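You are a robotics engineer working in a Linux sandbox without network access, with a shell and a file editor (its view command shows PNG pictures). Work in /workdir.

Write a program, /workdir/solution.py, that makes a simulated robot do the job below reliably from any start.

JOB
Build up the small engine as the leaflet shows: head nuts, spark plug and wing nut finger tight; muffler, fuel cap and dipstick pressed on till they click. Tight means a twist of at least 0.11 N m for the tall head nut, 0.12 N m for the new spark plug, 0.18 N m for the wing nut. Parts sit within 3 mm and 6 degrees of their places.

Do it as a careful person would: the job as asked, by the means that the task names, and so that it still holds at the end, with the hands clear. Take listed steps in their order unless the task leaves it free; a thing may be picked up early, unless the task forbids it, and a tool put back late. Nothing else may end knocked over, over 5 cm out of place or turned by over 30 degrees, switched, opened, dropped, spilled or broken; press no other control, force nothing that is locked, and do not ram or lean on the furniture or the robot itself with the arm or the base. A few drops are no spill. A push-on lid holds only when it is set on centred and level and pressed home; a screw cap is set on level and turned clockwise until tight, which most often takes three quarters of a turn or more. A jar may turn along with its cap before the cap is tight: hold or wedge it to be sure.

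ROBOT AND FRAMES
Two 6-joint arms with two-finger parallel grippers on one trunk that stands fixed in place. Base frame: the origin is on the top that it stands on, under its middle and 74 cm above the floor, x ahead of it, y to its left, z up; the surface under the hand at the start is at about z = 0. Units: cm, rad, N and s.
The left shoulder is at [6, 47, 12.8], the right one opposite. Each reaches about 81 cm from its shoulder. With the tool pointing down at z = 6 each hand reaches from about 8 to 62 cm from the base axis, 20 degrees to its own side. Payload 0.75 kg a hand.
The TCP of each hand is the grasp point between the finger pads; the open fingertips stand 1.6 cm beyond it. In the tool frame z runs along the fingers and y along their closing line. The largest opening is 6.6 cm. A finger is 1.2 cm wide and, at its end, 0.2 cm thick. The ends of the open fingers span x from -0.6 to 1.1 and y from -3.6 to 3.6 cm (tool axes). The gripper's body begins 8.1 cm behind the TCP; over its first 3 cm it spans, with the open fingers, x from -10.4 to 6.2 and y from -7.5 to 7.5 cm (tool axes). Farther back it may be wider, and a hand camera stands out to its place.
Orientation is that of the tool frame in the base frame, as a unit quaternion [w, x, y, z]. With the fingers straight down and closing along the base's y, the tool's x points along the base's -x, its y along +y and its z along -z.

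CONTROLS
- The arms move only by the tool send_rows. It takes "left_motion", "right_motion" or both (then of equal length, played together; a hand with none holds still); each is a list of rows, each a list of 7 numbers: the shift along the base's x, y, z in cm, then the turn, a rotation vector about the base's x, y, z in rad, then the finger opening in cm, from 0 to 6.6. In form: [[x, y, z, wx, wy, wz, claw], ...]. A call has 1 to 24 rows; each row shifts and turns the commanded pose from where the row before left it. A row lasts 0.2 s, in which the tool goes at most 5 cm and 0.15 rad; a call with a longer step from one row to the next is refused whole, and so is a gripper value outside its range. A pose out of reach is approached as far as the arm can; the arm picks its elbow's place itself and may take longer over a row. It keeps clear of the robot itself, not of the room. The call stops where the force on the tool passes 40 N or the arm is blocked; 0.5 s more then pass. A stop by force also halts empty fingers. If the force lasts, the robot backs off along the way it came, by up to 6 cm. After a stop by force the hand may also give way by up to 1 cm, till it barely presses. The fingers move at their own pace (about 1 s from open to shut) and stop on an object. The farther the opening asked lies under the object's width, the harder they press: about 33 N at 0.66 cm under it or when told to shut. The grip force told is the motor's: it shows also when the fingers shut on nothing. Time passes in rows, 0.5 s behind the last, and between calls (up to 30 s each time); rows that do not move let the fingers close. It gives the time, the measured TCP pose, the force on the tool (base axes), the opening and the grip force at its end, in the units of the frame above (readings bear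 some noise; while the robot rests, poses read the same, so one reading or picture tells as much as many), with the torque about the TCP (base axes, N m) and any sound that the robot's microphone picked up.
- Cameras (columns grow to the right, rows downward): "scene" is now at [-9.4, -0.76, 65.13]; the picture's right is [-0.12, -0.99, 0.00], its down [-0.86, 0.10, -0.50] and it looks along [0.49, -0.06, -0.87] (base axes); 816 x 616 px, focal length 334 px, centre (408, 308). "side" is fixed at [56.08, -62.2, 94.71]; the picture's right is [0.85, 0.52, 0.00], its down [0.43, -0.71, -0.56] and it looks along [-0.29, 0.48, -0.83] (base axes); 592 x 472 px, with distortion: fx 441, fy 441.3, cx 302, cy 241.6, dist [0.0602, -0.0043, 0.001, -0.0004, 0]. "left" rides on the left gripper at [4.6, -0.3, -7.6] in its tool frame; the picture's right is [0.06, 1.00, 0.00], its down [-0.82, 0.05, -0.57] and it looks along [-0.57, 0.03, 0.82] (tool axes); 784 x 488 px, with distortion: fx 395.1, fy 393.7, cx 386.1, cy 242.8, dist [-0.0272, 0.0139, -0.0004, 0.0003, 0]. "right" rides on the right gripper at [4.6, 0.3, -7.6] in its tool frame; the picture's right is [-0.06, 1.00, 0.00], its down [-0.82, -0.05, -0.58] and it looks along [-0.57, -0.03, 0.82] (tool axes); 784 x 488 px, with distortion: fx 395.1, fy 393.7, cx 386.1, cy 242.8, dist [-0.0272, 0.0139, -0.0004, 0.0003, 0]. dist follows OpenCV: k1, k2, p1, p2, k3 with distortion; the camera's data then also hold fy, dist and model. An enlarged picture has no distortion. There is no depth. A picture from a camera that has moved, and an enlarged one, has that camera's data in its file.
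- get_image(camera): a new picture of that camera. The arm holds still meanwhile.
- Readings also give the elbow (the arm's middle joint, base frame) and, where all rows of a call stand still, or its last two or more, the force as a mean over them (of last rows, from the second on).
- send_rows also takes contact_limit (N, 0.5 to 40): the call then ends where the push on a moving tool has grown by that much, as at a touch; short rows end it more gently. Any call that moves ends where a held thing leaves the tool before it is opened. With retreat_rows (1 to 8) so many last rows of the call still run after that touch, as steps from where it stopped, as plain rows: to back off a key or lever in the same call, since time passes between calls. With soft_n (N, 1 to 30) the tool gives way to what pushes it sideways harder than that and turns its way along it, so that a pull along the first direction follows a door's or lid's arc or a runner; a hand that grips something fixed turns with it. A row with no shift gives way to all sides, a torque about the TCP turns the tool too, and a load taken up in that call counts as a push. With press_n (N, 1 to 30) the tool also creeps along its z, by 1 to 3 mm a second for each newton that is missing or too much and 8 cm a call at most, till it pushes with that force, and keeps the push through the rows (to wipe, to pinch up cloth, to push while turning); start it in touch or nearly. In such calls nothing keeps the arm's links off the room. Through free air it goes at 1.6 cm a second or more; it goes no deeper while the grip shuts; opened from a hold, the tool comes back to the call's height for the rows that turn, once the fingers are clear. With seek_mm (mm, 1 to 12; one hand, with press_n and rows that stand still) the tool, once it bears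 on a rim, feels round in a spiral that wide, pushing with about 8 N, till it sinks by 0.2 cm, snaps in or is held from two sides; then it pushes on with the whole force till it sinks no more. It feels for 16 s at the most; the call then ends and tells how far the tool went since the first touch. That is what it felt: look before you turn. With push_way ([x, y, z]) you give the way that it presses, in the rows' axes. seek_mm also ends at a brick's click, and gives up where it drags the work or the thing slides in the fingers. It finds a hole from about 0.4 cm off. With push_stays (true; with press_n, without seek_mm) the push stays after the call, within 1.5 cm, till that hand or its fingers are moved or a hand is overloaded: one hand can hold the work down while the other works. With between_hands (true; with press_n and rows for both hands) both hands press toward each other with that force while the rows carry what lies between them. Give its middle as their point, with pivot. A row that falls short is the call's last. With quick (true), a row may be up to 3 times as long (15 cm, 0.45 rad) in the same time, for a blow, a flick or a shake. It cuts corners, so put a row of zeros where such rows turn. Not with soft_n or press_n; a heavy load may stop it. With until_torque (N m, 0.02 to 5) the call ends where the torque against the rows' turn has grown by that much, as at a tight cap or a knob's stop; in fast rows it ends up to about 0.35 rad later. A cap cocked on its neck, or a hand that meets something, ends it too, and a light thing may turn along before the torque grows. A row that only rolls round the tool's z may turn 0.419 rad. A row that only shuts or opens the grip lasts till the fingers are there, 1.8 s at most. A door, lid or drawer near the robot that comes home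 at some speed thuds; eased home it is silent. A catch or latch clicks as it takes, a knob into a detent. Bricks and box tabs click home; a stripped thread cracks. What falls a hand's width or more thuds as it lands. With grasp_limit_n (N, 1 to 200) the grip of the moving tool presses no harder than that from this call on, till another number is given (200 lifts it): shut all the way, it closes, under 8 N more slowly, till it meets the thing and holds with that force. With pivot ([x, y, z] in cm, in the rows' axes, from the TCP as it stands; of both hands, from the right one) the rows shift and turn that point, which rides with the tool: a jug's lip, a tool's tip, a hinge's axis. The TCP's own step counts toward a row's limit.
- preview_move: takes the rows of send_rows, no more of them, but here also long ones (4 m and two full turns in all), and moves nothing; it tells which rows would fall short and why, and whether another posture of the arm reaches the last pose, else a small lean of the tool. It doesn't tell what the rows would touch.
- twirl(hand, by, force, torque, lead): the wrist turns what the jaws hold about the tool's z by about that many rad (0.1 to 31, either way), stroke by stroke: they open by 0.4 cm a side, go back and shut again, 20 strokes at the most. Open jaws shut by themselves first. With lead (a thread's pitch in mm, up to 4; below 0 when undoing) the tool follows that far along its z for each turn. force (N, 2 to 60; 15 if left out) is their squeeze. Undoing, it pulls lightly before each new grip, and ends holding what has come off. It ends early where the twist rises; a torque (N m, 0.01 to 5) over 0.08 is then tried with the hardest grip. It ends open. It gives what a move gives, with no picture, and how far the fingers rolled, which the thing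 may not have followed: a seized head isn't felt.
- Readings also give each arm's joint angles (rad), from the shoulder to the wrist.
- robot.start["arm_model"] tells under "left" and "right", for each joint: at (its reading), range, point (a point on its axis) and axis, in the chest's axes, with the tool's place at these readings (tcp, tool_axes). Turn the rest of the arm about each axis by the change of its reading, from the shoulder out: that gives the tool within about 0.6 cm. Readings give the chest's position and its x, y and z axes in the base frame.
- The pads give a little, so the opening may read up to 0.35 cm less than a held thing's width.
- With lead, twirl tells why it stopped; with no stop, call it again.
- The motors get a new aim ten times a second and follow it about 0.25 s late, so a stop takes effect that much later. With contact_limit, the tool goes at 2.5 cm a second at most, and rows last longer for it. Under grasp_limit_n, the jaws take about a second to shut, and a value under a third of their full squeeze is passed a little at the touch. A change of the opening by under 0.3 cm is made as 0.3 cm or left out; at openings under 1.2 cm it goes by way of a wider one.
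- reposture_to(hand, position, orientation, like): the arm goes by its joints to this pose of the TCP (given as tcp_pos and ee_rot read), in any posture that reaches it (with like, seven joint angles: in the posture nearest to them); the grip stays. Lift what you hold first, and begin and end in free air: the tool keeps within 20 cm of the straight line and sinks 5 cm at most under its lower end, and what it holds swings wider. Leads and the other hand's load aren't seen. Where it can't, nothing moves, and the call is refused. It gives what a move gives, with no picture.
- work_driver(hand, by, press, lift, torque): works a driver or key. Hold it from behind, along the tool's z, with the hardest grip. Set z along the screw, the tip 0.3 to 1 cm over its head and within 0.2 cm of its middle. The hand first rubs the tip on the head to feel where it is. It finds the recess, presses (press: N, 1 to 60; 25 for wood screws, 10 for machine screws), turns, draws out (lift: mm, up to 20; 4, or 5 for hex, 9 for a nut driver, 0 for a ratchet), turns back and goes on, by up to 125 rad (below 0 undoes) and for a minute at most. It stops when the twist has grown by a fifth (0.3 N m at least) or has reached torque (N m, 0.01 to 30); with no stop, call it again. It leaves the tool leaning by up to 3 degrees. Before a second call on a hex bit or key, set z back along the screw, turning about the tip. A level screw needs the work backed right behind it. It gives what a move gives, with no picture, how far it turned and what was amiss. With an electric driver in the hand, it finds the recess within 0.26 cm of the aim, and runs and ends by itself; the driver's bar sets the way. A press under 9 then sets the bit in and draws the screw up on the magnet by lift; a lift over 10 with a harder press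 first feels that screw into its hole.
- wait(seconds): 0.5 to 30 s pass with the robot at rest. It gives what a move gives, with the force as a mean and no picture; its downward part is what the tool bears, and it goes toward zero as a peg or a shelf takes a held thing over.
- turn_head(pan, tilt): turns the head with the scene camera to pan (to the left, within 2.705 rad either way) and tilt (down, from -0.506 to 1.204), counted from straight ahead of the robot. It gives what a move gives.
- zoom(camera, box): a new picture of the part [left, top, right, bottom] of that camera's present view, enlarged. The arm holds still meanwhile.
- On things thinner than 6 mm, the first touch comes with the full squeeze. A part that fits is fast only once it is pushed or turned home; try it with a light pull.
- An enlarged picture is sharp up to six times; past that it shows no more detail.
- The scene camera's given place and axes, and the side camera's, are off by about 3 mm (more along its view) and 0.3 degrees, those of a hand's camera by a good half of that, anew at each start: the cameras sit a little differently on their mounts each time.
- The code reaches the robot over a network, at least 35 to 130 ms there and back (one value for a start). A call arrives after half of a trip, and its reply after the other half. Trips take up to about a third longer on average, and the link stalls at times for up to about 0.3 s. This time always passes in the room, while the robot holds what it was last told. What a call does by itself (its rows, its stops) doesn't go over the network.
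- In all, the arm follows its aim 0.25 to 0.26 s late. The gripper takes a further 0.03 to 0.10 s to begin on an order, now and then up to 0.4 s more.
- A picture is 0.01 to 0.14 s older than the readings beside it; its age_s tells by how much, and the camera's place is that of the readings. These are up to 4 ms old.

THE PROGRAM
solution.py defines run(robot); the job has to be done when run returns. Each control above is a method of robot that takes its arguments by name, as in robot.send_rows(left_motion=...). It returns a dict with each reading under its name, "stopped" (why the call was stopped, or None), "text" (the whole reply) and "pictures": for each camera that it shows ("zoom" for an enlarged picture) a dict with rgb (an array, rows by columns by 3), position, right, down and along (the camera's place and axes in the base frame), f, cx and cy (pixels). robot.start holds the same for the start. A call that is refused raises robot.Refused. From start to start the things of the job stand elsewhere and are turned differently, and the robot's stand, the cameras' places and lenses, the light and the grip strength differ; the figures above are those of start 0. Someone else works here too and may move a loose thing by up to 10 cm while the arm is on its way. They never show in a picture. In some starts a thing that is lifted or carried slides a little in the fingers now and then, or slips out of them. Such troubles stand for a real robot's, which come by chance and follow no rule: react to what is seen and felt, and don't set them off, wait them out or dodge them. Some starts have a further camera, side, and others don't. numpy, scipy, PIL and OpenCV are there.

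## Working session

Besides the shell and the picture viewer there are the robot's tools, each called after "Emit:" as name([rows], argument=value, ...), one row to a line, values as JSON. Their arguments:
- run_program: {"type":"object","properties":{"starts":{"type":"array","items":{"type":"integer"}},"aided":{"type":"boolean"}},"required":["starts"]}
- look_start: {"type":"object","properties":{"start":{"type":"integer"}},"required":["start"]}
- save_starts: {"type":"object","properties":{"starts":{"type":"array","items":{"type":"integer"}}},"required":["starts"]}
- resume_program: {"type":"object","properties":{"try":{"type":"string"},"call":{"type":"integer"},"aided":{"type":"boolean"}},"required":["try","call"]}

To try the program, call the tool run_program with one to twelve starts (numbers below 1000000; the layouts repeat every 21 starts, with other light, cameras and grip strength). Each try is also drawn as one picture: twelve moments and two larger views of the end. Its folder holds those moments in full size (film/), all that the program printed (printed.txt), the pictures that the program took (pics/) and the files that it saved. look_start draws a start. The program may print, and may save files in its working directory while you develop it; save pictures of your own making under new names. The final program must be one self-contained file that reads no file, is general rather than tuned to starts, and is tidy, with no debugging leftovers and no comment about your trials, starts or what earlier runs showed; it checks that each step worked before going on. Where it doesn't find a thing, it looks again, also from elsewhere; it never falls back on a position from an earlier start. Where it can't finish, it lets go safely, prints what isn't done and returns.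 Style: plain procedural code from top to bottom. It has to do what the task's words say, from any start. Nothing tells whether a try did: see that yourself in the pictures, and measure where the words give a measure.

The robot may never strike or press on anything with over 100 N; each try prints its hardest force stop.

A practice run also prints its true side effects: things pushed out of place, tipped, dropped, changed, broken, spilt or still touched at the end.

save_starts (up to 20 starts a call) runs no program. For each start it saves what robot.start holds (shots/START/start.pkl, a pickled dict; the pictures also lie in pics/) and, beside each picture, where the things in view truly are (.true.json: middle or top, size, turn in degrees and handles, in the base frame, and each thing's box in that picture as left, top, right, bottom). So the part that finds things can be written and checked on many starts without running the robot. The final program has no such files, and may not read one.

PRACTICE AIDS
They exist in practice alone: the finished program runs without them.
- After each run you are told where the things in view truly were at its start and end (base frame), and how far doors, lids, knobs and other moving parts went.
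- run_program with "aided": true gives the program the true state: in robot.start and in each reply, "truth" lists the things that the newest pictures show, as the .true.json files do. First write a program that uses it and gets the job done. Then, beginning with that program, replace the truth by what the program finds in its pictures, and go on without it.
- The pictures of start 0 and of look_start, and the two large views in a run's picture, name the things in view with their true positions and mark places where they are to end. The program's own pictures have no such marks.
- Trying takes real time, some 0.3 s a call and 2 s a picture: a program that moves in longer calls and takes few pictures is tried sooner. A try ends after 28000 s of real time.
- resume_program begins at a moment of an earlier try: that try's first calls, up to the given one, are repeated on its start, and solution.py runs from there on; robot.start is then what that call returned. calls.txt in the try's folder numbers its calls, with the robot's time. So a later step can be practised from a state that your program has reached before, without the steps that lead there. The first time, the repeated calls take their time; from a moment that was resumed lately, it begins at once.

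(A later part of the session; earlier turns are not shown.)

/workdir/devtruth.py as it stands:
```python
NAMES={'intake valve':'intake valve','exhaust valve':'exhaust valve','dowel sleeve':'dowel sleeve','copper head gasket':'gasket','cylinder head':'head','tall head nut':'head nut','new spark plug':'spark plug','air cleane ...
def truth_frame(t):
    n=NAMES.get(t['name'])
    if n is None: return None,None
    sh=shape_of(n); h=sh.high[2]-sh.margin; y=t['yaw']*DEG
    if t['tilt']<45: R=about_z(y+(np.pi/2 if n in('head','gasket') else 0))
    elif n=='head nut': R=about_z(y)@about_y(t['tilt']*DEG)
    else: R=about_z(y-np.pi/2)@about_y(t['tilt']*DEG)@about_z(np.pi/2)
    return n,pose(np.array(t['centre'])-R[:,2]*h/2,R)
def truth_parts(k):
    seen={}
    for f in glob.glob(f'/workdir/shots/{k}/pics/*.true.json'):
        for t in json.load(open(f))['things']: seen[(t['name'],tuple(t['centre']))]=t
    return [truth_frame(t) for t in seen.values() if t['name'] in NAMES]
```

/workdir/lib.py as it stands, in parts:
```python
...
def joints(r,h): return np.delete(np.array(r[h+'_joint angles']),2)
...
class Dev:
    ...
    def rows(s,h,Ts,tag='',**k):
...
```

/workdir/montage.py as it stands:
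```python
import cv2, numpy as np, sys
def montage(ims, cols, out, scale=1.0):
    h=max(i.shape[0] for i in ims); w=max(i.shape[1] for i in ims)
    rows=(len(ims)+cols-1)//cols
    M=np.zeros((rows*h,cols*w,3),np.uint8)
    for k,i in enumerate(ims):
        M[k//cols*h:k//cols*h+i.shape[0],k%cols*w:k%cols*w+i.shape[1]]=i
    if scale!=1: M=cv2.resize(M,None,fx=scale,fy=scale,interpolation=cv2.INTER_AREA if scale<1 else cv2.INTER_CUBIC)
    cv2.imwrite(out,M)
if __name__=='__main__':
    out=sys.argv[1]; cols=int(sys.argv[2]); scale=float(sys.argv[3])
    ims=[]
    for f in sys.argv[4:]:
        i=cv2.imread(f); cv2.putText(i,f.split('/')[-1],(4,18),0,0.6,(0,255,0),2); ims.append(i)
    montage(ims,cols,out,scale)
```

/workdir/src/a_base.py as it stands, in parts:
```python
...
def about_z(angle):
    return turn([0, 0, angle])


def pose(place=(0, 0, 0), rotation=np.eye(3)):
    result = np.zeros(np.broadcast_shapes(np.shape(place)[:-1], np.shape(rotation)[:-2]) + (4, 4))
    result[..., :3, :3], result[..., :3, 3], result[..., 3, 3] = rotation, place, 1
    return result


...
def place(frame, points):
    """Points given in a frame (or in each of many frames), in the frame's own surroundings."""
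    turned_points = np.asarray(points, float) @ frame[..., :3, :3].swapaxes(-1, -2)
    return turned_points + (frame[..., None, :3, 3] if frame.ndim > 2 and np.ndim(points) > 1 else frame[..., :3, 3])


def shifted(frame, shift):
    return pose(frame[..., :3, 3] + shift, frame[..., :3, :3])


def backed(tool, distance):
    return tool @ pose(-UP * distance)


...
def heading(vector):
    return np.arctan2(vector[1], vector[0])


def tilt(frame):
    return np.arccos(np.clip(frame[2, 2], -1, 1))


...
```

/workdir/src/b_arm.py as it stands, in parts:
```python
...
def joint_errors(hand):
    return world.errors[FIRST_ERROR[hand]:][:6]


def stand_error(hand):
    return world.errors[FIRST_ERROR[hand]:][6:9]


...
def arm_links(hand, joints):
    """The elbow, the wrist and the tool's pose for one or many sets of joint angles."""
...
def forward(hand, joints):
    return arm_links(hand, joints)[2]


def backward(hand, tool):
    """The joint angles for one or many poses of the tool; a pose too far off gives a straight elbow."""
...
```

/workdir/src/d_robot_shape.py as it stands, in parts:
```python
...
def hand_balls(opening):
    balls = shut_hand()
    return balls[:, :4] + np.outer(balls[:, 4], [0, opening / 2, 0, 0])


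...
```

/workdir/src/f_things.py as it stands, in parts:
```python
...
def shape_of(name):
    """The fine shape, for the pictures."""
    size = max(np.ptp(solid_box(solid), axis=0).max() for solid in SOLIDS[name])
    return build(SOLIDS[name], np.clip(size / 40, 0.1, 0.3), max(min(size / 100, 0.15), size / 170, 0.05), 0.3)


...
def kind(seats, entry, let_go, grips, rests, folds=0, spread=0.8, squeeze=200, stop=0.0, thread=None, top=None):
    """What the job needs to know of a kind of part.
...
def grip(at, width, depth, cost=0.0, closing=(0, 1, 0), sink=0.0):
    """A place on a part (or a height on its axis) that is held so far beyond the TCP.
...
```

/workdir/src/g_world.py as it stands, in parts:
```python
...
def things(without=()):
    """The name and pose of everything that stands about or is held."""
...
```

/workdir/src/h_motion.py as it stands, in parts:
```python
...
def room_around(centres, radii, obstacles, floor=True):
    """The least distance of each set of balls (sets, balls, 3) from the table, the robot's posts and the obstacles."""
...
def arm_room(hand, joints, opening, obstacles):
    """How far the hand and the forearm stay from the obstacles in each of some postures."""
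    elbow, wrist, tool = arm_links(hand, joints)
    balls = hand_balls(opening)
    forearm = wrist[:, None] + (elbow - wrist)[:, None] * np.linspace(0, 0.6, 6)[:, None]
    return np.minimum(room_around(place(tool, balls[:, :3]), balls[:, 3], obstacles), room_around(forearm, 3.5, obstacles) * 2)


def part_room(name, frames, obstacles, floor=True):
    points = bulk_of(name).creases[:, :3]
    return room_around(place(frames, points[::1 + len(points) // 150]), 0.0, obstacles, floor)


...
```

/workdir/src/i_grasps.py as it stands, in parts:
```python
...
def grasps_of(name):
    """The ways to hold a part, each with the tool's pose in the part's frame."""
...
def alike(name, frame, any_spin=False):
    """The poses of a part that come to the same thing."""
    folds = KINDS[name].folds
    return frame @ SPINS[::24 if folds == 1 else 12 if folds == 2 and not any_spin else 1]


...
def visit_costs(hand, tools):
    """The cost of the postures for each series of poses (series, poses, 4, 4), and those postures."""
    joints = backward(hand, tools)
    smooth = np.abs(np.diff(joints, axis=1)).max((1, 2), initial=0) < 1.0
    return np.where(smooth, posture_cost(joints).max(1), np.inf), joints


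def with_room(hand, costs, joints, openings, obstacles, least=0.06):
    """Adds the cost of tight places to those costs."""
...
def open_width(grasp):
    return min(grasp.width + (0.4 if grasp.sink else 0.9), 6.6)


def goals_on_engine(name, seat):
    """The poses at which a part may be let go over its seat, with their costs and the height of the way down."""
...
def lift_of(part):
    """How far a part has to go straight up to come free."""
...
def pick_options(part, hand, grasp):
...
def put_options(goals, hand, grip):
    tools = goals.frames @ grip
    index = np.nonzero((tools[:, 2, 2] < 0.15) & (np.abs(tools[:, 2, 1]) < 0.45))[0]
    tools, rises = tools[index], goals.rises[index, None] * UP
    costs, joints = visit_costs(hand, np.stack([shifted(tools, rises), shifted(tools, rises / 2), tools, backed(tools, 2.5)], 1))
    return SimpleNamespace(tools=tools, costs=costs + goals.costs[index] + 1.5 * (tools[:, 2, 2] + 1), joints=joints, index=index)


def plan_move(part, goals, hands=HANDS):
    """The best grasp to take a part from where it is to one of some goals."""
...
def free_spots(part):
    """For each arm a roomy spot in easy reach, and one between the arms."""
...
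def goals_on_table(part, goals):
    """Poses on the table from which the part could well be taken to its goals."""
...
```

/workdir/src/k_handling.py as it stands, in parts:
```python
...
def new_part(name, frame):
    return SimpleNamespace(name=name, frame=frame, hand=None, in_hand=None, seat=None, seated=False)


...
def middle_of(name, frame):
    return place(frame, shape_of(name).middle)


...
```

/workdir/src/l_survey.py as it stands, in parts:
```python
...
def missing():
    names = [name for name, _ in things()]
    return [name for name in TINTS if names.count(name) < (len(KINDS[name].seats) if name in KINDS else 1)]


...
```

View /workdir/v/a.png

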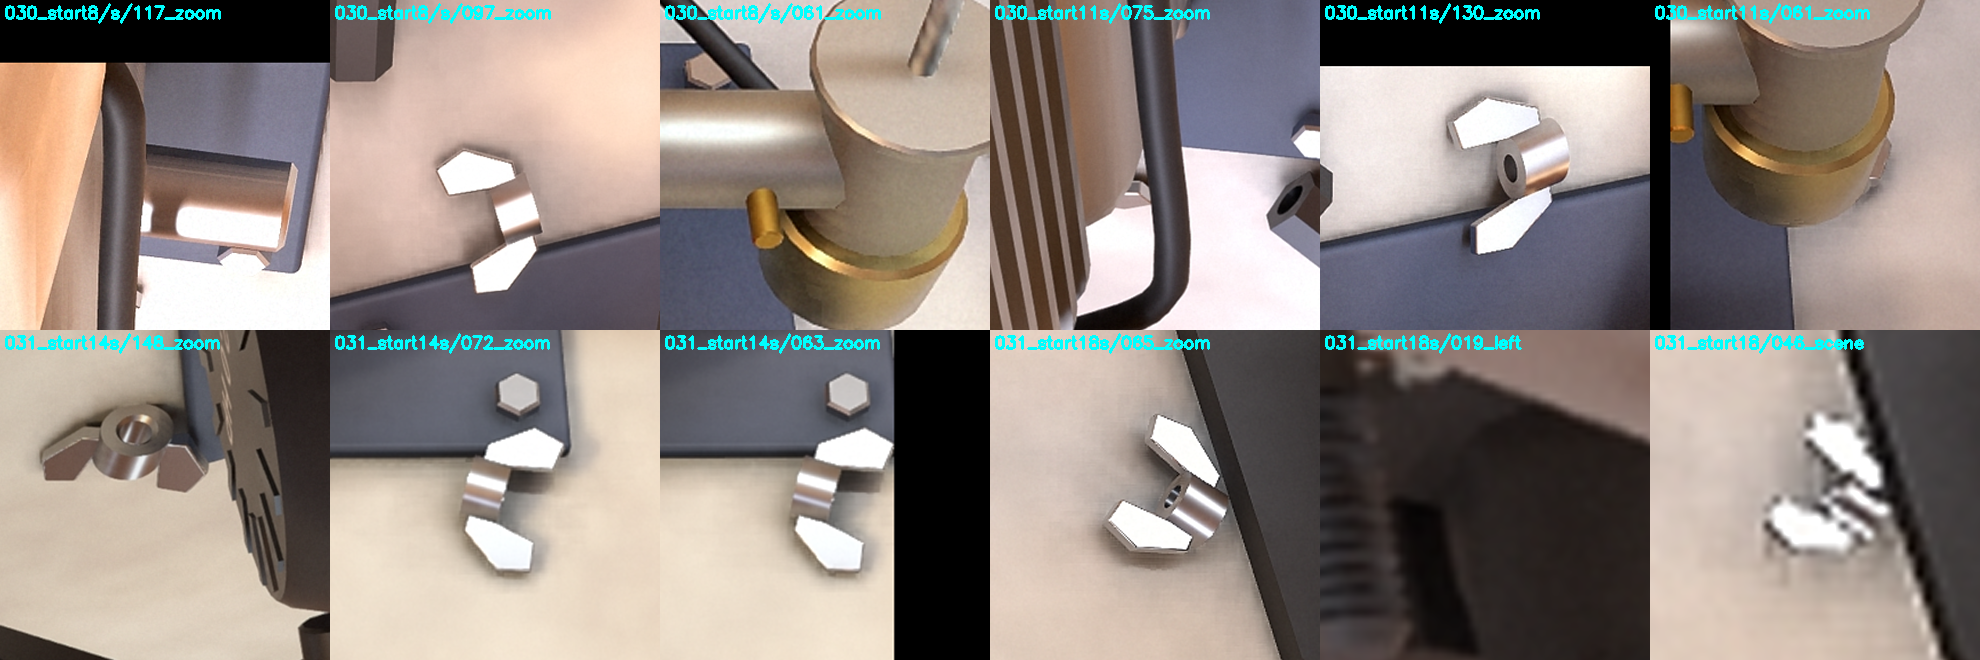

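```bash
cd /workdir; cat > plan_lib.py <<'E'
from dev import *
RUNS={int(d.split('start')[1]):d for d in sorted(glob.glob('/workdir/runs/02[89]_start*')+glob.glob('/workdir/runs/03[01]_start*'))}
import dev
def cb(hand,joints):
    tool=forward(hand,joints); b=place(tool,hand_balls(3.0)[:,:3]); r=norm(b[:,:2]-SHOULDER[hand][:2],axis=1)-hand_balls(3.0)[:,3]
    return r[b[:,2]<22].min()>8.5
dev.clears_base=cb
def load(k):
    f=sorted(glob.glob(RUNS[k]+'/ck_*.pkl'),key=lambda f:int(f.split('_')[-1][:-4]))[0]
    vars(world).update(pickle.load(open(f,'rb')))
    if 'wing nut' in missing():
        n,F=[t for t in truth_parts(k) if t[0]=='wing nut'][0]
        d=[middle_of(p.name,p.frame)-middle_of(a,G) for p in world.parts for a,G in truth_parts(k) if a==p.name and norm(middle_of(p.name,p.frame)-middle_of(a,G))<2 and norm(middle_of(a,G)-middle_of(n,F))<25]
        world.parts.append(new_part(n,shifted(F,np.median(d,0)*[1,1,0])))
STEPS=[(name,seat) for name,kind in KINDS.items() for seat in kind.seats]
def seat_it(part,seat): part.seat,part.seated,part.frame=seat,True,world.engine@seat
def why(part):
    obs=things([part])
    for hand in HANDS:
        best=(-9,); n=0
        for g in grasps_of(part.name):
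            P=pick_options(part,hand,g); ok=np.isfinite(P.costs); n+=ok.sum()
            if ok.any():
                r=arm_room(hand,P.joints[ok].reshape(-1,6),open_width(g),obs).reshape(ok.sum(),-1); i=r.min(1).argmax()
                if r[i].min()>best[0]: best=(r[i].min(),g,P.joints[ok][i,r[i].argmin()],r[i].argmin())
        if n:
            r,g,q,st=best; e,w,T=arm_links(hand,q); B=hand_balls(open_width(g)); rows=[]
            for o in [None]+obs:
                rr=room_around(place(T,B[:,:3])[:,None],B[:,3:],[o] if o else [],o is None); i=rr.argmin()
                fr=room_around((w+(e-w)*np.linspace(0,.6,6)[:,None])[None],3.5,[o] if o else [],o is None)[0]
                if rr[i]<.3: rows.append((o[0] if o else 'floor/post',round(rr[i],2),B[i,:3].round(1).tolist()))
                if fr<.3: rows.append((o[0] if o else 'floor/post','forearm',round(fr,2)))
            print('     ',hand,n,'reachable; best room',round(r,2),'stage',st,'tilt',round(180-tilt(T)/DEG),'grip',g.at,g.cost,*rows)
E
cat > t_plan.py <<'E'
from plan_lib import *
for k in map(int,sys.argv[1:]):
    load(k); print('start',k,'engine',world.engine[:2,3].round(1),flush=True)
    for name,seat in STEPS:
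        t=time.time(); goals=goals_on_engine(name,seat); ps=[p for p in world.parts if p.name==name and not p.seated]
        plan,part=min(((plan_move(p,goals),p) for p in ps),key=lambda o:o[0].cost); part.seat=seat
        if plan.cost>4.5:
            first=plan_move(part,goals_on_table(part,goals)); m=middle_of(name,part.frame)
            print(f'  {name} at {m[:2].round(1)} rel {(m-world.engine[:3,3])[:2].round(1)} direct {plan.cost:.1f} via {first.cost:.1f} ({time.time()-t:.0f}s)',flush=True)
            if min(plan.cost,first.cost)>50: why(part)
        seat_it(part,seat)
E
(OMP_NUM_THREADS=1 python3 t_plan.py 0 1 2 3 4 5 6 7 8 9 > v/p1.txt 2>&1 &); OMP_NUM_THREADS=1 python3 t_plan.py 10 11 12 13 14 15 16 17 18 19 > v/p2.txt 2>&1; sleep 20; cat v/p1.txt v/p2.txt
```

```text
start 0 engine [32.1  2.7]
  exhaust valve at [46.9 -4.9] rel [14.8 -7.6] direct inf via 4.1 (19s)
  pan at [50.  6.] rel [17.9  3.2] direct inf via inf (1s)
      left 308 reachable; best room 0.18 stage 2 tilt 8 grip [0.  0.  0.8] 0.5 ('floor/post', np.float64(0.18), [-0.6, 3.5, 1.6])
      right 106 reachable; best room 0.02 stage 2 tilt 29 grip [0.  0.  0.8] 0.5 ('floor/post', np.float64(0.02), [-0.6, -3.5, 1.6])
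  muffler at [47.5 40.9] rel [15.4 38.1] direct inf via 1.9 (6s)
start 1 engine [32.2 -2.7]
  head nut at [48.  -6.6] rel [15.8 -4. ] direct inf via 3.5 (3s)
  head nut at [42.3 -5.4] rel [10.1 -2.8] direct inf via inf (3s)
      left 44 reachable; best room -1.9 stage 2 tilt 17 grip [0.  0.  1.9] 0.5 ('floor/post', np.float64(0.21), [-0.6, 1.5, 1.6]) ('engine', np.float64(-1.9), [6.2, 1.3, -8.7])
      right 152 reachable; best room -0.38 stage 2 tilt 45 grip [0.  0.  1.4] 2.0 ('floor/post', np.float64(0.11), [0.6, 2.0, 1.6]) ('engine', np.float64(-0.38), [-6.5, 2.8, -10.6])
  muffler at [55.1 25.4] rel [22.9 28.1] direct inf via 2.2 (5s)
start 2 engine [32.   2.7]
  exhaust valve at [  5.5 -31.8] rel [-26.5 -34.6] direct 5.5 via 3.9 (25s)
  dowel sleeve at [41.4  1.6] rel [ 9.4 -1.2] direct inf via inf (16s)
      left 396 reachable; best room 0.04 stage 2 tilt 45 grip [0.   0.   0.85] 0.5 ('engine', np.float64(0.04), [-2.0, -7.5, -8.0]) ('head', np.float64(0.12), [2.8, 3.6, -4.6])
      right 322 reachable; best room -0.26 stage 2 tilt 45 grip [0.   0.   0.85] 0.0 ('floor/post', np.float64(0.3), [0.6, 1.2, 1.6]) ('engine', np.float64(-0.04), [0.3, 1.2, 1.6]) ('rack', np.float64(-0.26), [6.2, 1.3, -8.7])
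  head at [52.8  3.9] rel [20.8  1.2] direct inf via 1.1 (0s)
start 3 engine [31.9  2. ]
  head nut at [ 15.9 -39.6] rel [-16.  -41.6] direct inf via 3.8 (3s)
  muffler at [42.3 39.6] rel [10.4 37.6] direct inf via 1.9 (6s)
start 4 engine [32.3  7.1]
  head nut at [47.6 -2.7] rel [15.3 -9.8] direct inf via inf (3s)
      left 54 reachable; best room 0.05 stage 2 tilt 41 grip [0.  0.  1.9] 0.5 ('floor/post', np.float64(0.05), [-0.6, 1.5, 1.6]) ('engine', np.float64(0.12), [-0.7, 7.5, -10.1])
      right 124 reachable; best room 0.03 stage 2 tilt 39 grip [0.  0.  1.9] 0.5 ('floor/post', np.float64(0.05), [0.6, 1.5, 1.6]) ('engine', np.float64(0.03), [-6.5, 2.8, -10.6]) ('rack', np.float64(0.14), [6.2, 0.0, -8.7])
start 5 engine [32.1 -7.3]
  head at [20.4 33.1] rel [-11.7  40.4] direct inf via 0.5 (1s)
  muffler at [26.8 20.5] rel [-5.3 27.8] direct inf via 1.9 (5s)
start 6 engine [27.   2.6]
  exhaust valve at [42.1 -7.1] rel [15.1 -9.8] direct inf via 4.4 (18s)
start 7 engine [31.6  2.9]
  head nut at [44.7 -1.8] rel [13.  -4.7] direct inf via 4.6 (3s)
  pan at [52.9  8.1] rel [21.3  5.2] direct inf via inf (1s)
      left 278 reachable; best room 0.24 stage 2 tilt 7 grip [0.  0.  0.8] 0.5 ('floor/post', np.float64(0.24), [-0.6, -3.5, 1.6])
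      right 48 reachable; best room 0.01 stage 2 tilt 37 grip [0.  0.  0.8] 0.5 ('floor/post', np.float64(0.01), [-0.6, 3.5, 1.6])
start 8 engine [31.4 -7.5]
  exhaust valve at [48.1 -5.1] rel [16.7  2.5] direct 5.5 via 3.4 (18s)
  wing nut at [ 35.1 -20.5] rel [  3.7 -12.9] direct inf via 5.4 (3s)
  muffler at [46.7 38.6] rel [15.3 46.2] direct inf via 1.9 (5s)
start 9 engine [31.8  2.4]
  intake valve at [20.2  2.4] rel [-11.6  -0. ] direct inf via inf (31s)
start 10 engine [31.5 -7.6]
  head nut at [ 30.4 -24.6] rel [ -1.1 -17.1] direct inf via 5.5 (2s)
start 11 engine [32.2  2.2]
  head nut at [ 26.2 -20.9] rel [ -5.9 -23.1] direct inf via 3.2 (4s)
  head nut at [ 39.5 -11.2] rel [  7.3 -13.4] direct inf via 4.0 (3s)
  wing nut at [ 33.9 -10.2] rel [  1.7 -12.3] direct inf via inf (2s)
      left 4 reachable; best room -4.67 stage 2 tilt 15 grip [0.   0.   0.46] 2.0 ('floor/post', np.float64(0.29), [0.6, -0.9, 1.6]) ('engine', np.float64(-2.2), [5.0, 1.3, -7.2]) ('engine', 'forearm', np.float64(-0.63)) ('head', np.float64(-0.77), [2.9, -0.8, -17.1]) ('head', 'forearm', np.float64(-0.56)) ('gasket', np.float64(-0.79), [2.9, 2.4, -15.1]) ('spark plug', 'forearm', np.float64(-1.17)) ('element', np.float64(-1.49), [0.1, -2.4, -15.9]) ('element', 'forearm', np.float64(-0.53)) ('pan', np.float64(-0.82), [-3.6, -2.4, -12.6]) ('lid', np.float64(-0.67), [1.0, -2.4, -17.6]) ('lid', 'forearm', np.float64(-0.86)) ('head nut', np.float64(-0.52), [2.9, -2.4, -21.0]) ('head nut', 'forearm', np.float64(-2.34)) ('head nut', np.float64(0.05), [2.9, 2.4, -17.1]) ('head nut', 'forearm', np.float64(-1.09))
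      right 46 reachable; best room -1.04 stage 0 tilt 15 grip [0.   0.   0.46] 2.0 ('engine', np.float64(0.01), [5.0, -1.3, -7.2]) ('element', np.float64(-1.04), [6.2, -1.3, -8.7]) ('pan', np.float64(-0.99), [5.0, -1.3, -7.2]) ('lid', np.float64(-0.43), [4.8, -1.3, -9.7])
start 12 engine [27.3  2.6]
start 13 engine [32.   2.5]
  exhaust valve at [ 40.7 -20.6] rel [  8.7 -23.1] direct 4.7 via 4.1 (26s)
  pan at [47.7  9.9] rel [15.6  7.4] direct inf via inf (1s)
      left 474 reachable; best room 0.27 stage 2 tilt 1 grip [0.  0.  0.8] 0.5 ('floor/post', np.float64(0.27), [-0.6, 3.5, 1.6])
      right 60 reachable; best room -0.61 stage 2 tilt 59 grip [0.  0.  0.8] 0.5 ('floor/post', np.float64(-0.55), [6.2, -1.3, -8.7]) ('engine', np.float64(-0.61), [-0.7, 7.5, -10.1])
start 14 engine [32.2  2.1]
  head nut at [20.6  6.6] rel [-11.6   4.5] direct inf via 5.8 (5s)
  head nut at [49.4 -4.5] rel [17.2 -6.6] direct inf via 3.5 (3s)
  wing nut at [22.4 -7.8] rel [-9.8 -9.9] direct inf via inf (2s)
      left 30 reachable; best room -0.69 stage 2 tilt 15 grip [0.   0.   0.46] 2.0 ('floor/post', np.float64(0.29), [-0.6, -0.9, 1.6]) ('engine', np.float64(-0.69), [2.0, -7.5, -8.0])
      right 30 reachable; best room -0.2 stage 2 tilt 30 grip [0.   0.   1.25] 0 ('floor/post', np.float64(0.11), [-0.6, 2.2, 1.6]) ('engine', np.float64(-0.2), [0.6, 2.4, 1.6])
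  muffler at [38.1 53.1] rel [ 5.9 51. ] direct inf via 2.1 (6s)
start 15 engine [32.4 -2.8]
  head nut at [49.6 -0.3] rel [17.2  2.5] direct 4.5 via 3.7 (3s)
  muffler at [28.4 42.6] rel [-4.  45.4] direct inf via 2.1 (5s)
start 16 engine [32.3  2.4]
  intake valve at [46.3 10.2] rel [14.   7.8] direct 5.1 via 3.0 (21s)
  exhaust valve at [53.2  4. ] rel [20.8  1.5] direct 5.6 via 4.4 (20s)
  muffler at [49.9 42.2] rel [17.5 39.8] direct inf via 1.9 (7s)
start 17 engine [32.   2.4]
  intake valve at [ 41.7 -12.1] rel [  9.8 -14.5] direct 5.0 via 3.1 (27s)
  head nut at [ 20.8 -11.8] rel [-11.2 -14.2] direct inf via 3.2 (3s)
  head nut at [51.5 -2.3] rel [19.5 -4.7] direct inf via 4.6 (4s)
start 18 engine [31.9  2.2]
  wing nut at [  5.5 -35.3] rel [-26.5 -37.5] direct inf via inf (3s)
      right 43 reachable; best room -0.36 stage 2 tilt 30 grip [0.   0.   1.25] 0 ('floor/post', np.float64(-0.36), [0.6, -2.4, 1.6]) ('engine', np.float64(-0.36), [0.6, -2.4, 1.6]) ('leaflet', np.float64(-0.36), [0.6, -2.4, 1.6]) ('rack', np.float64(-0.36), [0.6, -2.4, 1.6]) ('stand', np.float64(-0.36), [0.6, -2.4, 1.6]) ('head', np.float64(-0.36), [0.6, -2.4, 1.6]) ('dipstick', np.float64(-0.36), [0.6, -2.4, 1.6]) ('spark plug', np.float64(-0.36), [0.6, -2.4, 1.6]) ('intake valve', np.float64(-0.36), [0.6, -2.4, 1.6]) ('head nut', np.float64(-0.36), [0.6, -2.4, 1.6]) ('gasket', np.float64(-0.36), [0.6, -2.4, 1.6]) ('element', np.float64(-0.36), [0.6, -2.4, 1.6]) ('muffler', np.float64(-0.36), [0.6, -2.4, 1.6]) ('fuel cap', np.float64(-0.36), [0.6, -2.4, 1.6]) ('pan', np.float64(-0.36), [0.6, -2.4, 1.6]) ('lid', np.float64(-0.36), [0.6, -2.4, 1.6]) ('strainer', np.float64(-0.36), [0.6, -2.4, 1.6]) ('exhaust valve', np.float64(-0.36), [0.6, -2.4, 1.6]) ('head nut', np.float64(-0.36), [0.6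, -2.4, 1.6]) ('head nut', np.float64(-0.36), [0.6, -2.4, 1.6]) ('head nut', np.float64(-0.36), [0.6, -2.4, 1.6]) ('dowel sleeve', np.float64(-0.36), [0.6, -2.4, 1.6]) ('dowel sleeve', np.float64(-0.36), [0.6, -2.4, 1.6])
start 19 engine [26.8  7.6]
  head nut at [32.3 -5.8] rel [  5.5 -13.5] direct inf via 4.4 (3s)
```

```bash
cd /workdir; ./lg 029_start6 37 | grep -v preview | sed -n '14,22p'; cat > t_why.py <<'E'
from plan_lib import *
def upto(k,name,rel):
    load(k)
    part=min((p for p in world.parts if p.name==name),key=lambda p:norm((middle_of(name,p.frame)-world.engine[:3,3])[:2]-rel))
    for n,seat in STEPS:
        if n==name: break
        seat_it([p for p in world.parts if p.name==n and not p.seated][0],seat)
    part.seat=seat
    return part
if __name__=='__main__':
    p=upto(9,'intake valve',(-11.6,0)); print(p.frame, tilt(p.frame)/DEG, [(a,F[:3,2:]) for a,F in truth_parts(9) if a=='intake valve'])
    p=upto(0,'pan',(17.9,3.2)); print(free_spots(p)); T=goals_on_table(p,goals_on_engine('pan',p.seat)); print(T.frames[::24,:3,3],T.costs[::24])
    p=upto(7,'pan',(17.9,3.2)); print(free_spots(p)); T=goals_on_table(p,goals_on_engine('pan',p.seat)); print(T.frames[::24,:3,3],T.costs[::24])
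E
python3 t_why.py
```

```text
[90|141s] held intake valve 0.73 (0.59/0.73) n 273 off [-0.03 -0.11 -0.23] [-0. 0.4 -0.] w=0.46
[96|145s] held intake valve 0.72 (0.72/0.71) n 270 off [0.02 -0.03 -0.03] [0.4 -0.2 0.4] w=0.46
[98|148s] over seat [0.01 -0.02 5.33] w=0.46 g=28.6 F=[14.3, 19.0, 3.1] M=[-0.09, 0.16, -0.04]
[99|149s] over seat [0.02 -0.05 4.14] w=0.46 g=29.1 F=[9.6, 12.9, 3.6] M=[-0.12, 0.15, 0.03]
[100|151s] fingers (3.16,) w=3.16 g=0.1 F=[4.1, 5.2, 1.0] M=[-0.06, 0.13, 0.05]
[104|153s] seated intake valve -0.08 0.68 n 191 at [0.01 -0. -0.1] tilt 0.8
[104|153s] truth [(([0.07, -0.11, 0.11]), 12.5, -124.0, 0)]
[104|153s] == checkpoint done intake valve
[104|153s] STEP exhaust valve
[[-0.98 -0.03  0.21 19.51]
 [ 0.21 -0.13  0.97 -0.97]
 [ 0.    0.99  0.14  0.26]
 [ 0.    0.    0.    1.  ]] 82.0847382549988 [('intake valve', array([[ 0.21, 19.78],
       [ 0.97, -0.89],
       [ 0.14,  0.21]]))]
[array([37. , 31.5]), array([ 32.5, -18. ]), array([10. , 10.5])]
[[ 37.   31.5   0.1]
 [ 32.5 -18.    0.1]
 [ 10.   10.5   0.1]] [2.49 0.72 0.81]
[array([38.5, 25.5]), array([14.5, -7.5]), array([14.5,  0. ])]
[[38.5 25.5  0.1]
 [14.5 -7.5  0.1]
 [14.5  0.   0.1]] [1.93 0.72 0.72]
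```

```bash
cd /workdir; tail -3 v/p1.txt | cut -c1-300; ./lg 029_start6 104 | grep -v preview | sed -n '3,12p'; cat > t_d.py <<'E'
from t_why import *
p=upto(0,'pan',(17.9,3.2)); T=goals_on_table(p,goals_on_engine('pan',p.seat)); print(p.frame, plan_move(p,T).cost)
for g in grasps_of('pan'):
    P=pick_options(p,'left',g); Q=put_options(T,'left',g.tool)
    if np.isfinite(P.costs).any(): print(round(g.lean/DEG),g.cost,P.costs.min().round(2),Q.costs.min(initial=99), with_room('left',P.costs,P.joints,[open_width(g)],things([p])).min())
E
python3 t_d.py | head -30
```

```text
      left 180 reachable; best room 0.01 stage 3 tilt 31 grip [0.  0.  1.4] 2.0 ('engine', np.float64(0.01), [-0.6, 2.0, 1.6])
      right 166 reachable; best room 0.05 stage 2 tilt 40 grip [0.  0.  1.9] 0.5 ('floor/post', np.float64(0.05), [0.6, 1.5, 1.6]) ('engine', np.float64(0.22), [0.6, -1.3, 1.6])
  muffler at [31.1 32.2] rel [-0.7 29.8] direct inf via 2.1 (6s)
[104|153s] == checkpoint done intake valve
[104|153s] STEP exhaust valve
[104|153s] plan exhaust valve at [45.3 -8.5 0.2] inf
[104|153s] plan exhaust valve at [45.3 -8.5 0.2] 4.43 right lean -90 [0.8 0.6 1.4 0.3 0.9 1.] [0.7 0.1 2.2 -0.1 0.9 -0.8]
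[107|178s] part exhaust valve 0.79 n 146 off [-0.09 0.08 -0.18] [-0.1 -0.1 -0.]
[107|178s] plan exhaust valve at [45.2 -8.4 0.1] inf
[107|178s] plan exhaust valve at [45.2 -8.4 0.1] 5.29 right lean 105 [0.7 0.9 0.9 0.3 1.5 -2.1] [0.8 0.2 2.1 -0.3 1.1 2.6]
[110|203s] part exhaust valve 0.79 n 132 off [-0.24 0.18 -0.27] [-0. -0. 0.1]
[110|203s] plan exhaust valve at [45. -8.2 -0.2] inf
[110|203s] plan exhaust valve at [45. -8.2 -0.2] inf
[[-0.09  1.   -0.   50.02]
 [ 1.    0.09 -0.01  5.98]
 [-0.01 -0.   -1.    1.23]
 [ 0.    0.    0.    1.  ]] inf
-172 0.0 0.06 99.0 inf
-165 0.0 0.05 99.0 inf
-158 0.0 0.12 99.0 inf
-150 0.0 0.24 99.0 inf
-142 0.0 0.42 99.0 inf
-135 0.0 0.61 99.0 inf
-128 0.0 0.8 99.0 inf
-120 0.0 1.01 99.0 inf
120 0.0 0.95 99.0 inf
128 0.0 0.76 99.0 inf
135 0.0 0.59 99.0 inf
142 0.0 0.44 99.0 inf
150 0.0 0.32 99.0 inf
158 0.0 0.23 99.0 inf
165 0.0 0.2 99.0 inf
172 0.0 0.35 99.0 inf
-172 0.5 0.56 99.0 1.3819253422866573
-165 0.5 0.55 99.0 1.5394752335820732
-158 0.5 0.62 99.0 inf
-150 0.5 0.74 99.0 inf
-142 0.5 0.92 99.0 inf
-135 0.5 1.11 99.0 inf
-128 0.5 1.3 99.0 inf
-120 0.5 1.51 99.0 inf
120 0.5 1.45 99.0 inf
128 0.5 1.26 99.0 inf
```

```bash
cd /workdir; cat > t_hard.py <<'E'
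from t_why import *
rng=np.random.default_rng(0)
CASES=[(1,'head nut',(10.1,-2.8)),(2,'dowel sleeve',(9.4,-1.2)),(4,'head nut',(15.3,-9.8)),(9,'intake valve',(-11.6,0)),(9,'head nut',(-9.8,-2.8)),(8,'wing nut',(3.7,-12.9)),(11,'wing nut',(1.7,-12.3)),(14,'wing nut',(-9.8,-9.9)),(18,'wing nut',(-26,-37)),(14,'head nut',(-11.6,4.5)),(10,'head nut',(-1,-17)),(6,'exhaust valve',(15,-10))]
for k,name,rel in CASES:
  for early in (0,1)[:1+(name=='wing nut' and k==11)]:
    p=upto(k,name,rel)
    if early: load(k); p=[q for q in world.parts if q.name==name][0]
    obs=things([p]); out=[]
    holds=list(KINDS[name].grips)+([grip((x,0,1.15),1.7,1.3,DEAR,UP) for x in(-1.3,1.3)] if name=='wing nut' else [])
    for askew in (0,25):
        best=(-9,)
        for hold in holds:
            A=alike(name,p.frame); close=A[:,:3,:3]@np.array(hold.closing,float); i=np.abs(close[:,2]).argmin(); at=place(p.frame,hold.at); c=close[i]
            N=3000; yaw=heading(c)+np.pi*rng.integers(0,2,N)+rng.uniform(-1,1,N)*askew*DEG
            if name=='dowel sleeve' and hold.closing is not UP: yaw=rng.uniform(0,7,N)
            elif abs(c[2])>.3: continue
            R=Rotation.from_euler('ZXY',np.c_[yaw-np.pi/2,rng.uniform(-.26,.26,N),np.pi+rng.uniform(-1.3,1.3,N)]).as_matrix()
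            T=backed(pose(np.tile(at,(N,1)),R),hold.depth); w=min(hold.width+.7+(askew>0)*.3,6.6)
            for hand in HANDS:
                cost,J=visit_costs(hand,np.stack([backed(T,5),backed(T,2),T,shifted(T,UP*.5)],1)); ok=np.nonzero(cost<4)[0]
                if not len(ok): continue
                tip=place(T[ok],hand_balls(w)[:,:3])[...,2]-hand_balls(w)[:,3]; ok=ok[tip.min(1)>-.06][:400]
                if not len(ok): continue
                J=J[ok].reshape(-1,6); e,wr,TT=arm_links(hand,J); B=hand_balls(w)
                r=np.minimum(room_around(place(TT,B[:,:3]),B[:,3],obs,False),room_around(wr[:,None]+(e-wr)[:,None]*np.linspace(0,.6,6)[:,None],3.5,obs)*2).reshape(-1,4).min(1)
                i=r.argmax()
                if r[i]>best[0]: best=(round(r[i],2),hand,hold.at.tolist(),'tilt',round(180-tilt(T[ok[i]])/DEG),'ytilt',round(np.arcsin(T[ok[i]][2,1])/DEG),'cost',round(cost[ok[i]],1),int((r>.1).sum()))
        out.append(best)
    print(k,name,*out,sep=' | ',flush=True)
E
python3 t_hard.py 2>&1 | sed 's/np.float64//g'
```

```text
1 | head nut | ((0.01), 'right', [0.0, 0.0, 1.4], 'tilt', 47, 'ytilt', 7, 'cost', (0.2), 0) | ((0.2), 'right', [0.0, 0.0, 1.4], 'tilt', 45, 'ytilt', -1, 'cost', (0.3), 1)
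2 | dowel sleeve | ((0.24), 'left', [0.0, 0.0, 0.85], 'tilt', 36, 'ytilt', -5, 'cost', (0.8), 6) | ((0.15), 'right', [0.0, 0.0, 0.85], 'tilt', 44, 'ytilt', -5, 'cost', (0.8), 1)
4 | head nut | ((1.5), 'left', [0.0, 0.0, 1.9], 'tilt', 42, 'ytilt', -2, 'cost', (0.7), 162) | ((1.91), 'right', [0.0, 0.0, 1.9], 'tilt', 25, 'ytilt', 9, 'cost', (0.1), 74)
9 | intake valve | ((0.31), 'left', [0.0, 0.0, 1.8], 'tilt', 27, 'ytilt', 5, 'cost', (0.3), 1) | ((0.53), 'right', [0.0, 0.0, 3.7], 'tilt', 36, 'ytilt', 14, 'cost', (0.2), 25)
9 | head nut | ((0.4), 'left', [0.0, 0.0, 1.4], 'tilt', 50, 'ytilt', -7, 'cost', (0.3), 25) | ((0.76), 'left', [0.0, 0.0, 1.4], 'tilt', 31, 'ytilt', -10, 'cost', (0.2), 19)
8 | wing nut | ((1.9), 'right', [-1.3, 0.0, 1.15], 'tilt', 34, 'ytilt', 6, 'cost', (0.1), 81) | ((2.03), 'right', [-1.3, 0.0, 1.15], 'tilt', 33, 'ytilt', 4, 'cost', (0.2), 71)
11 | wing nut | ((1.15), 'right', [-1.3, 0.0, 1.15], 'tilt', 44, 'ytilt', -3, 'cost', (0.3), 56) | ((1.43), 'right', [-1.3, 0.0, 1.15], 'tilt', 50, 'ytilt', -3, 'cost', (0.4), 54)
11 | wing nut | ((1.17), 'right', [-1.3, 0.0, 1.15], 'tilt', 44, 'ytilt', -5, 'cost', (0.3), 69) | ((1.39), 'right', [-1.3, 0.0, 1.15], 'tilt', 26, 'ytilt', -6, 'cost', (0.2), 76)
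14 | wing nut | ((1.56), 'left', [-1.3, 0.0, 1.15], 'tilt', 32, 'ytilt', 4, 'cost', (0.1), 72) | ((1.96), 'right', [-1.3, 0.0, 1.15], 'tilt', 44, 'ytilt', 5, 'cost', (0.3), 50)
18 | wing nut | ((1.13), 'right', [1.3, 0.0, 1.15], 'tilt', 52, 'ytilt', -7, 'cost', (0.5), 146) | ((1.46), 'right', [1.3, 0.0, 1.15], 'tilt', 48, 'ytilt', 0, 'cost', (0.0), 116)
14 | head nut | ((2.12), 'left', [0.0, 0.0, 1.4], 'tilt', 37, 'ytilt', 0, 'cost', (0.2), 94) | ((2.03), 'left', [0.0, 0.0, 1.4], 'tilt', 37, 'ytilt', 8, 'cost', (0.1), 70)
10 | head nut | ((1.61), 'right', [0.0, 0.0, 1.4], 'tilt', 21, 'ytilt', -2, 'cost', (0.1), 72) | ((1.85), 'right', [0.0, 0.0, 1.4], 'tilt', 21, 'ytilt', -4, 'cost', (0.1), 97)
6 | exhaust valve | ((1.66), 'right', [0.0, 0.0, 3.4], 'tilt', 15, 'ytilt', -14, 'cost', (1.0), 41) | ((2.13), 'right', [0.0, 0.0, 1.8], 'tilt', 8, 'ytilt', 7, 'cost', (0.2), 74)
```

```bash
cd /workdir; cat > t_push.py <<'E'
from t_why import *
rng=np.random.default_rng(0)
CASES=[(1,'head nut',(10.1,-2.8)),(2,'dowel sleeve',(9.4,-1.2)),(9,'intake valve',(-11.6,0)),(9,'head nut',(-9.8,-2.8))]
for k,name,rel in CASES:
    p=upto(k,name,rel); obs=things([p]); m=middle_of(name,p.frame); pts=place(p.frame,shape_of(name).creases[:,:3])
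    print(k,name,'axis',p.frame[:3,2],[(n,(middle_of(n,F)-m)[:2].round()) for n,F in obs if norm((middle_of(n,F)-m)[:2])<14 and F[2,3]<5])
    for a in range(0,360,30):
        way=about_z(a*DEG)[:,0]
        if part_room(name,shifted(p.frame,way*np.linspace(1,4,4)[:,None]),obs,False).min()<0: continue
        s=m*[1,1,0]+way*(((pts-m)@way).min()-.7)+UP*.8; best=(-9,)
        N=600; R=Rotation.from_euler('ZYZ',np.c_[rng.uniform(0,7,N),np.pi-rng.uniform(0,1.1,N),rng.uniform(0,7,N)]).as_matrix(); T=backed(pose(np.tile(s,(N,1)),R),1.5)
        for hand in HANDS:
            cost,J=visit_costs(hand,np.stack([backed(T,4),T,shifted(T,way*2.5),shifted(T,way*5)],1)); ok=np.nonzero(cost<3)[0]
            if len(ok):
                J=J[ok].reshape(-1,6); e,wr,TT=arm_links(hand,J); B=hand_balls(0); B=B[B[:,2]<1]
                r=np.minimum(room_around(place(TT,B[:,:3]),B[:,3],obs),room_around(wr[:,None]+(e-wr)[:,None]*np.linspace(0,.6,6)[:,None],3.5,obs)*2).reshape(-1,4).min(1); i=r.argmax()
                if r[i]>best[0]: best=(round(float(r[i]),2),hand,round(180-tilt(T[ok[i]])/DEG),int((r>.2).sum()))
        print('   ',a,best,flush=True)
E
python3 t_push.py 2>&1 | sed 's/np.float64//g; s/array//g'
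```

```text
1 head nut axis [-0.89 -0.43 -0.12] [('engine', ([-10.,   4.])), ('head nut', ([ 6., -1.]))]
    30 (-0.0, 'right', 42, 0)
    60 (0.48, 'right', 46, 2)
    90 (0.81, 'right', 45, 2)
    270 (0.44, 'right', 47, 1)
    300 (0.59, 'right', 45, 4)
2 dowel sleeve axis [-0. -0.  1.] [('engine', ([-10.,   2.])), ('head', ([11.,  2.]))]
    0 (-0.09, 'left', 43, 0)
    30 (-0.23, 'left', 50, 0)
    60 (-0.26, 'left', 51, 0)
    90 (0.43, 'left', 34, 1)
    270 (-0.5, 'left', 37, 0)
    300 (0.68, 'left', 37, 1)
    330 (-0.3, 'left', 40, 0)
9 intake valve axis [0.21 0.97 0.14] [('engine', ([11.,  1.])), ('head nut', ([ 2., -3.]))]
    90 (0.84, 'left', 34, 31)
    120 (-0.1, 'right', 37, 0)
    150 (0.13, 'left', 41, 0)
    180 (0.44, 'left', 44, 2)
    210 (-0.16, 'left', 42, 0)
    240 (0.88, 'right', 35, 18)
    270 (1.12, 'right', 31, 34)
9 head nut axis [-0.23 -0.96 -0.13] [('engine', ([10.,  4.]))]
    90 (1.01, 'right', 36, 33)
    120 (0.91, 'right', 36, 24)
    150 (0.55, 'right', 39, 9)
    180 (0.27, 'right', 44, 2)
    210 (0.01, 'right', 57, 0)
    240 (0.28, 'right', 56, 1)
    270 (0.97, 'left', 32, 20)
```

```bash
cd /workdir; cat > t_d.py <<'E'
from t_why import *
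p=upto(4,'head nut',(15.3,-9.8)); obs=things([p]); print(p.frame)
for g in grasps_of('head nut'):
  if g.cost==0.5:
    P=pick_options(p,'left',g); ok=np.isfinite(P.costs)
    if ok.any():
        r=arm_room('left',P.joints[ok].reshape(-1,6),open_width(g),obs).reshape(ok.sum(),-1)
        for T,rr in zip(P.tools[ok],r):
            if abs(T[2,1])<.1: print(round(g.lean/DEG),'tilt',round(180-tilt(T)/DEG),T[:3,2],T[:3,0],rr)
print(sorted({round(g.lean/DEG) for g in grasps_of('head nut') if g.cost==.5}))
E
python3 t_d.py | head -50
```

```text
[[ 0.93 -0.04 -0.37 48.15]
 [-0.37 -0.1  -0.92 -1.26]
 [-0.    0.99 -0.11  1.08]
 [ 0.    0.    0.    1.  ]]
[-180, -172, -165, -158, -150, -142, -135, -128, -120, -112, -105, -98, -90, -82, -75, -68, -60, -52, -45, -38, -30, -22, -15, -7, 0, 7, 15, 22, 30, 38, 45, 52, 60, 68, 75, 82, 90, 98, 105, 112, 120, 128, 135, 142, 150, 158, 165, 172]
```

```bash
cd /workdir; cat > t_d.py <<'E'
from t_why import *
p=upto(4,'head nut',(15.3,-9.8)); obs=things([p])
for g in grasps_of('head nut'):
  if g.cost==0.5 and round(g.lean/DEG) in (45,52,60,120,128,135):
    T=alike(p.name,p.frame)@g.tool; T=T[(np.abs(T[:,2,1])<.1)&(T[:,2,2]<0)]
    for t in T: print(round(g.lean/DEG),t[:3,2],t[:3,1],t[:3,3],backward('left',t),backward('left',backed(t,5.5)),backward('left',shifted(t,UP*1.5)))
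print(stand_error('left'),joint_errors('left'))
E
python3 t_d.py | head -50
```

```text
45 [ 0.29  0.73 -0.62] [ 0.93 -0.37 -0.  ] [47.07 -4.    1.72] [-1.07  1.36  0.2   0.77  2.11  1.11] [-1.12  1.31  0.2   0.77  2.17  1.11] [-1.07  1.34  0.2   0.78  2.12  1.12]
52 [ 0.25  0.64 -0.72] [ 0.93 -0.37 -0.  ] [47.11 -3.89  1.85] [-1.05  1.33  0.2   0.66  2.06  1.08] [-1.09  1.28  0.2   0.66  2.12  1.08] [-1.05  1.31  0.2   0.66  2.07  1.09]
60 [ 0.22  0.55 -0.81] [ 0.93 -0.37 -0.  ] [47.16 -3.76  1.96] [-1.03  1.3   0.2   0.54  2.    1.06] [-1.07  1.24  0.2   0.55  2.07  1.06] [-1.03  1.28  0.2   0.55  2.02  1.07]
120 [-0.15 -0.37 -0.92] [ 0.93 -0.37 -0.  ] [47.65 -2.52  2.11] [-0.76  1.25  0.2  -0.38  1.54  1.17] [-0.72  1.17  0.2  -0.39  1.63  1.17] [-0.76  1.23  0.2  -0.38  1.56  1.16]
128 [-0.19 -0.48 -0.86] [ 0.93 -0.37 -0.  ] [47.71 -2.37  2.03] [-0.72  1.27  0.2  -0.51  1.49  1.22] [-0.67  1.19  0.2  -0.52  1.58  1.22] [-0.72  1.25  0.2  -0.51  1.51  1.21]
135 [-0.23 -0.58 -0.78] [ 0.93 -0.37 -0.  ] [47.76 -2.24  1.93] [-0.68  1.26  0.27 -0.65  1.41  1.3 ] [-0.63  1.1   0.45 -0.66  1.44  1.36] [-0.68  1.27  0.2  -0.64  1.47  1.26]
[-0.44  0.44 -0.09] [ 0.01 -0.01 -0.   -0.07 -0.06 -0.02]
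```

```bash
cd /workdir; sed -i 's/(45,52,60,120,128,135)/(142,150,158,-142,-150)/' t_d.py; cat >> t_d.py <<'E'
for g in grasps_of('head nut'):
  if g.cost==0.5 and round(g.lean/DEG) in (142,150):
    P=pick_options(p,'left',g); print(np.c_[P.tools[:,2,1],P.tools[:,2,2],P.costs], lift_of(p))
E
python3 t_d.py | head -50
```

```text
-150 [-0.3  -0.75 -0.59] [-0.93  0.37  0.  ] [47.85 -2.01  1.67] [-0.62  1.16  0.61 -0.96  1.26 -1.56] [-0.55  1.05  0.72 -0.96  1.32 -1.51] [-0.62  1.14  0.6  -0.96  1.28 -1.58]
-142 [-0.27 -0.67 -0.69] [-0.93  0.37  0.  ] [47.81 -2.11  1.81] [-0.65  1.17  0.51 -0.81  1.3  -1.68] [-0.59  1.05  0.62 -0.81  1.35 -1.64] [-0.65  1.15  0.49 -0.8   1.32 -1.71]
142 [-0.27 -0.67 -0.69] [ 0.93 -0.37 -0.  ] [47.81 -2.11  1.81] [-0.65  1.17  0.51 -0.81  1.3   1.46] [-0.59  1.05  0.62 -0.81  1.35  1.5 ] [-0.65  1.15  0.49 -0.8   1.32  1.43]
150 [-0.3  -0.75 -0.59] [ 0.93 -0.37 -0.  ] [47.85 -2.01  1.67] [-0.62  1.16  0.61 -0.96  1.26  1.59] [-0.55  1.05  0.72 -0.96  1.32  1.63] [-0.62  1.14  0.6  -0.96  1.28  1.56]
158 [-0.32 -0.81 -0.48] [ 0.93 -0.37 -0.  ] [47.89 -1.92  1.52] [-0.6   1.17  0.66 -1.12  1.26  1.7 ] [-0.52  1.07  0.77 -1.11  1.32  1.75] [-0.6   1.15  0.66 -1.11  1.27  1.68]
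[-0.44  0.44 -0.09] [ 0.01 -0.01 -0.   -0.07 -0.06 -0.02]
[[-0.26 -0.67   inf]
 [-0.   -0.69   inf]
 [ 0.26 -0.67  1.59]] 1.5
[[-0.26 -0.58   inf]
 [-0.   -0.59   inf]
 [ 0.26 -0.58  1.79]] 1.5
```

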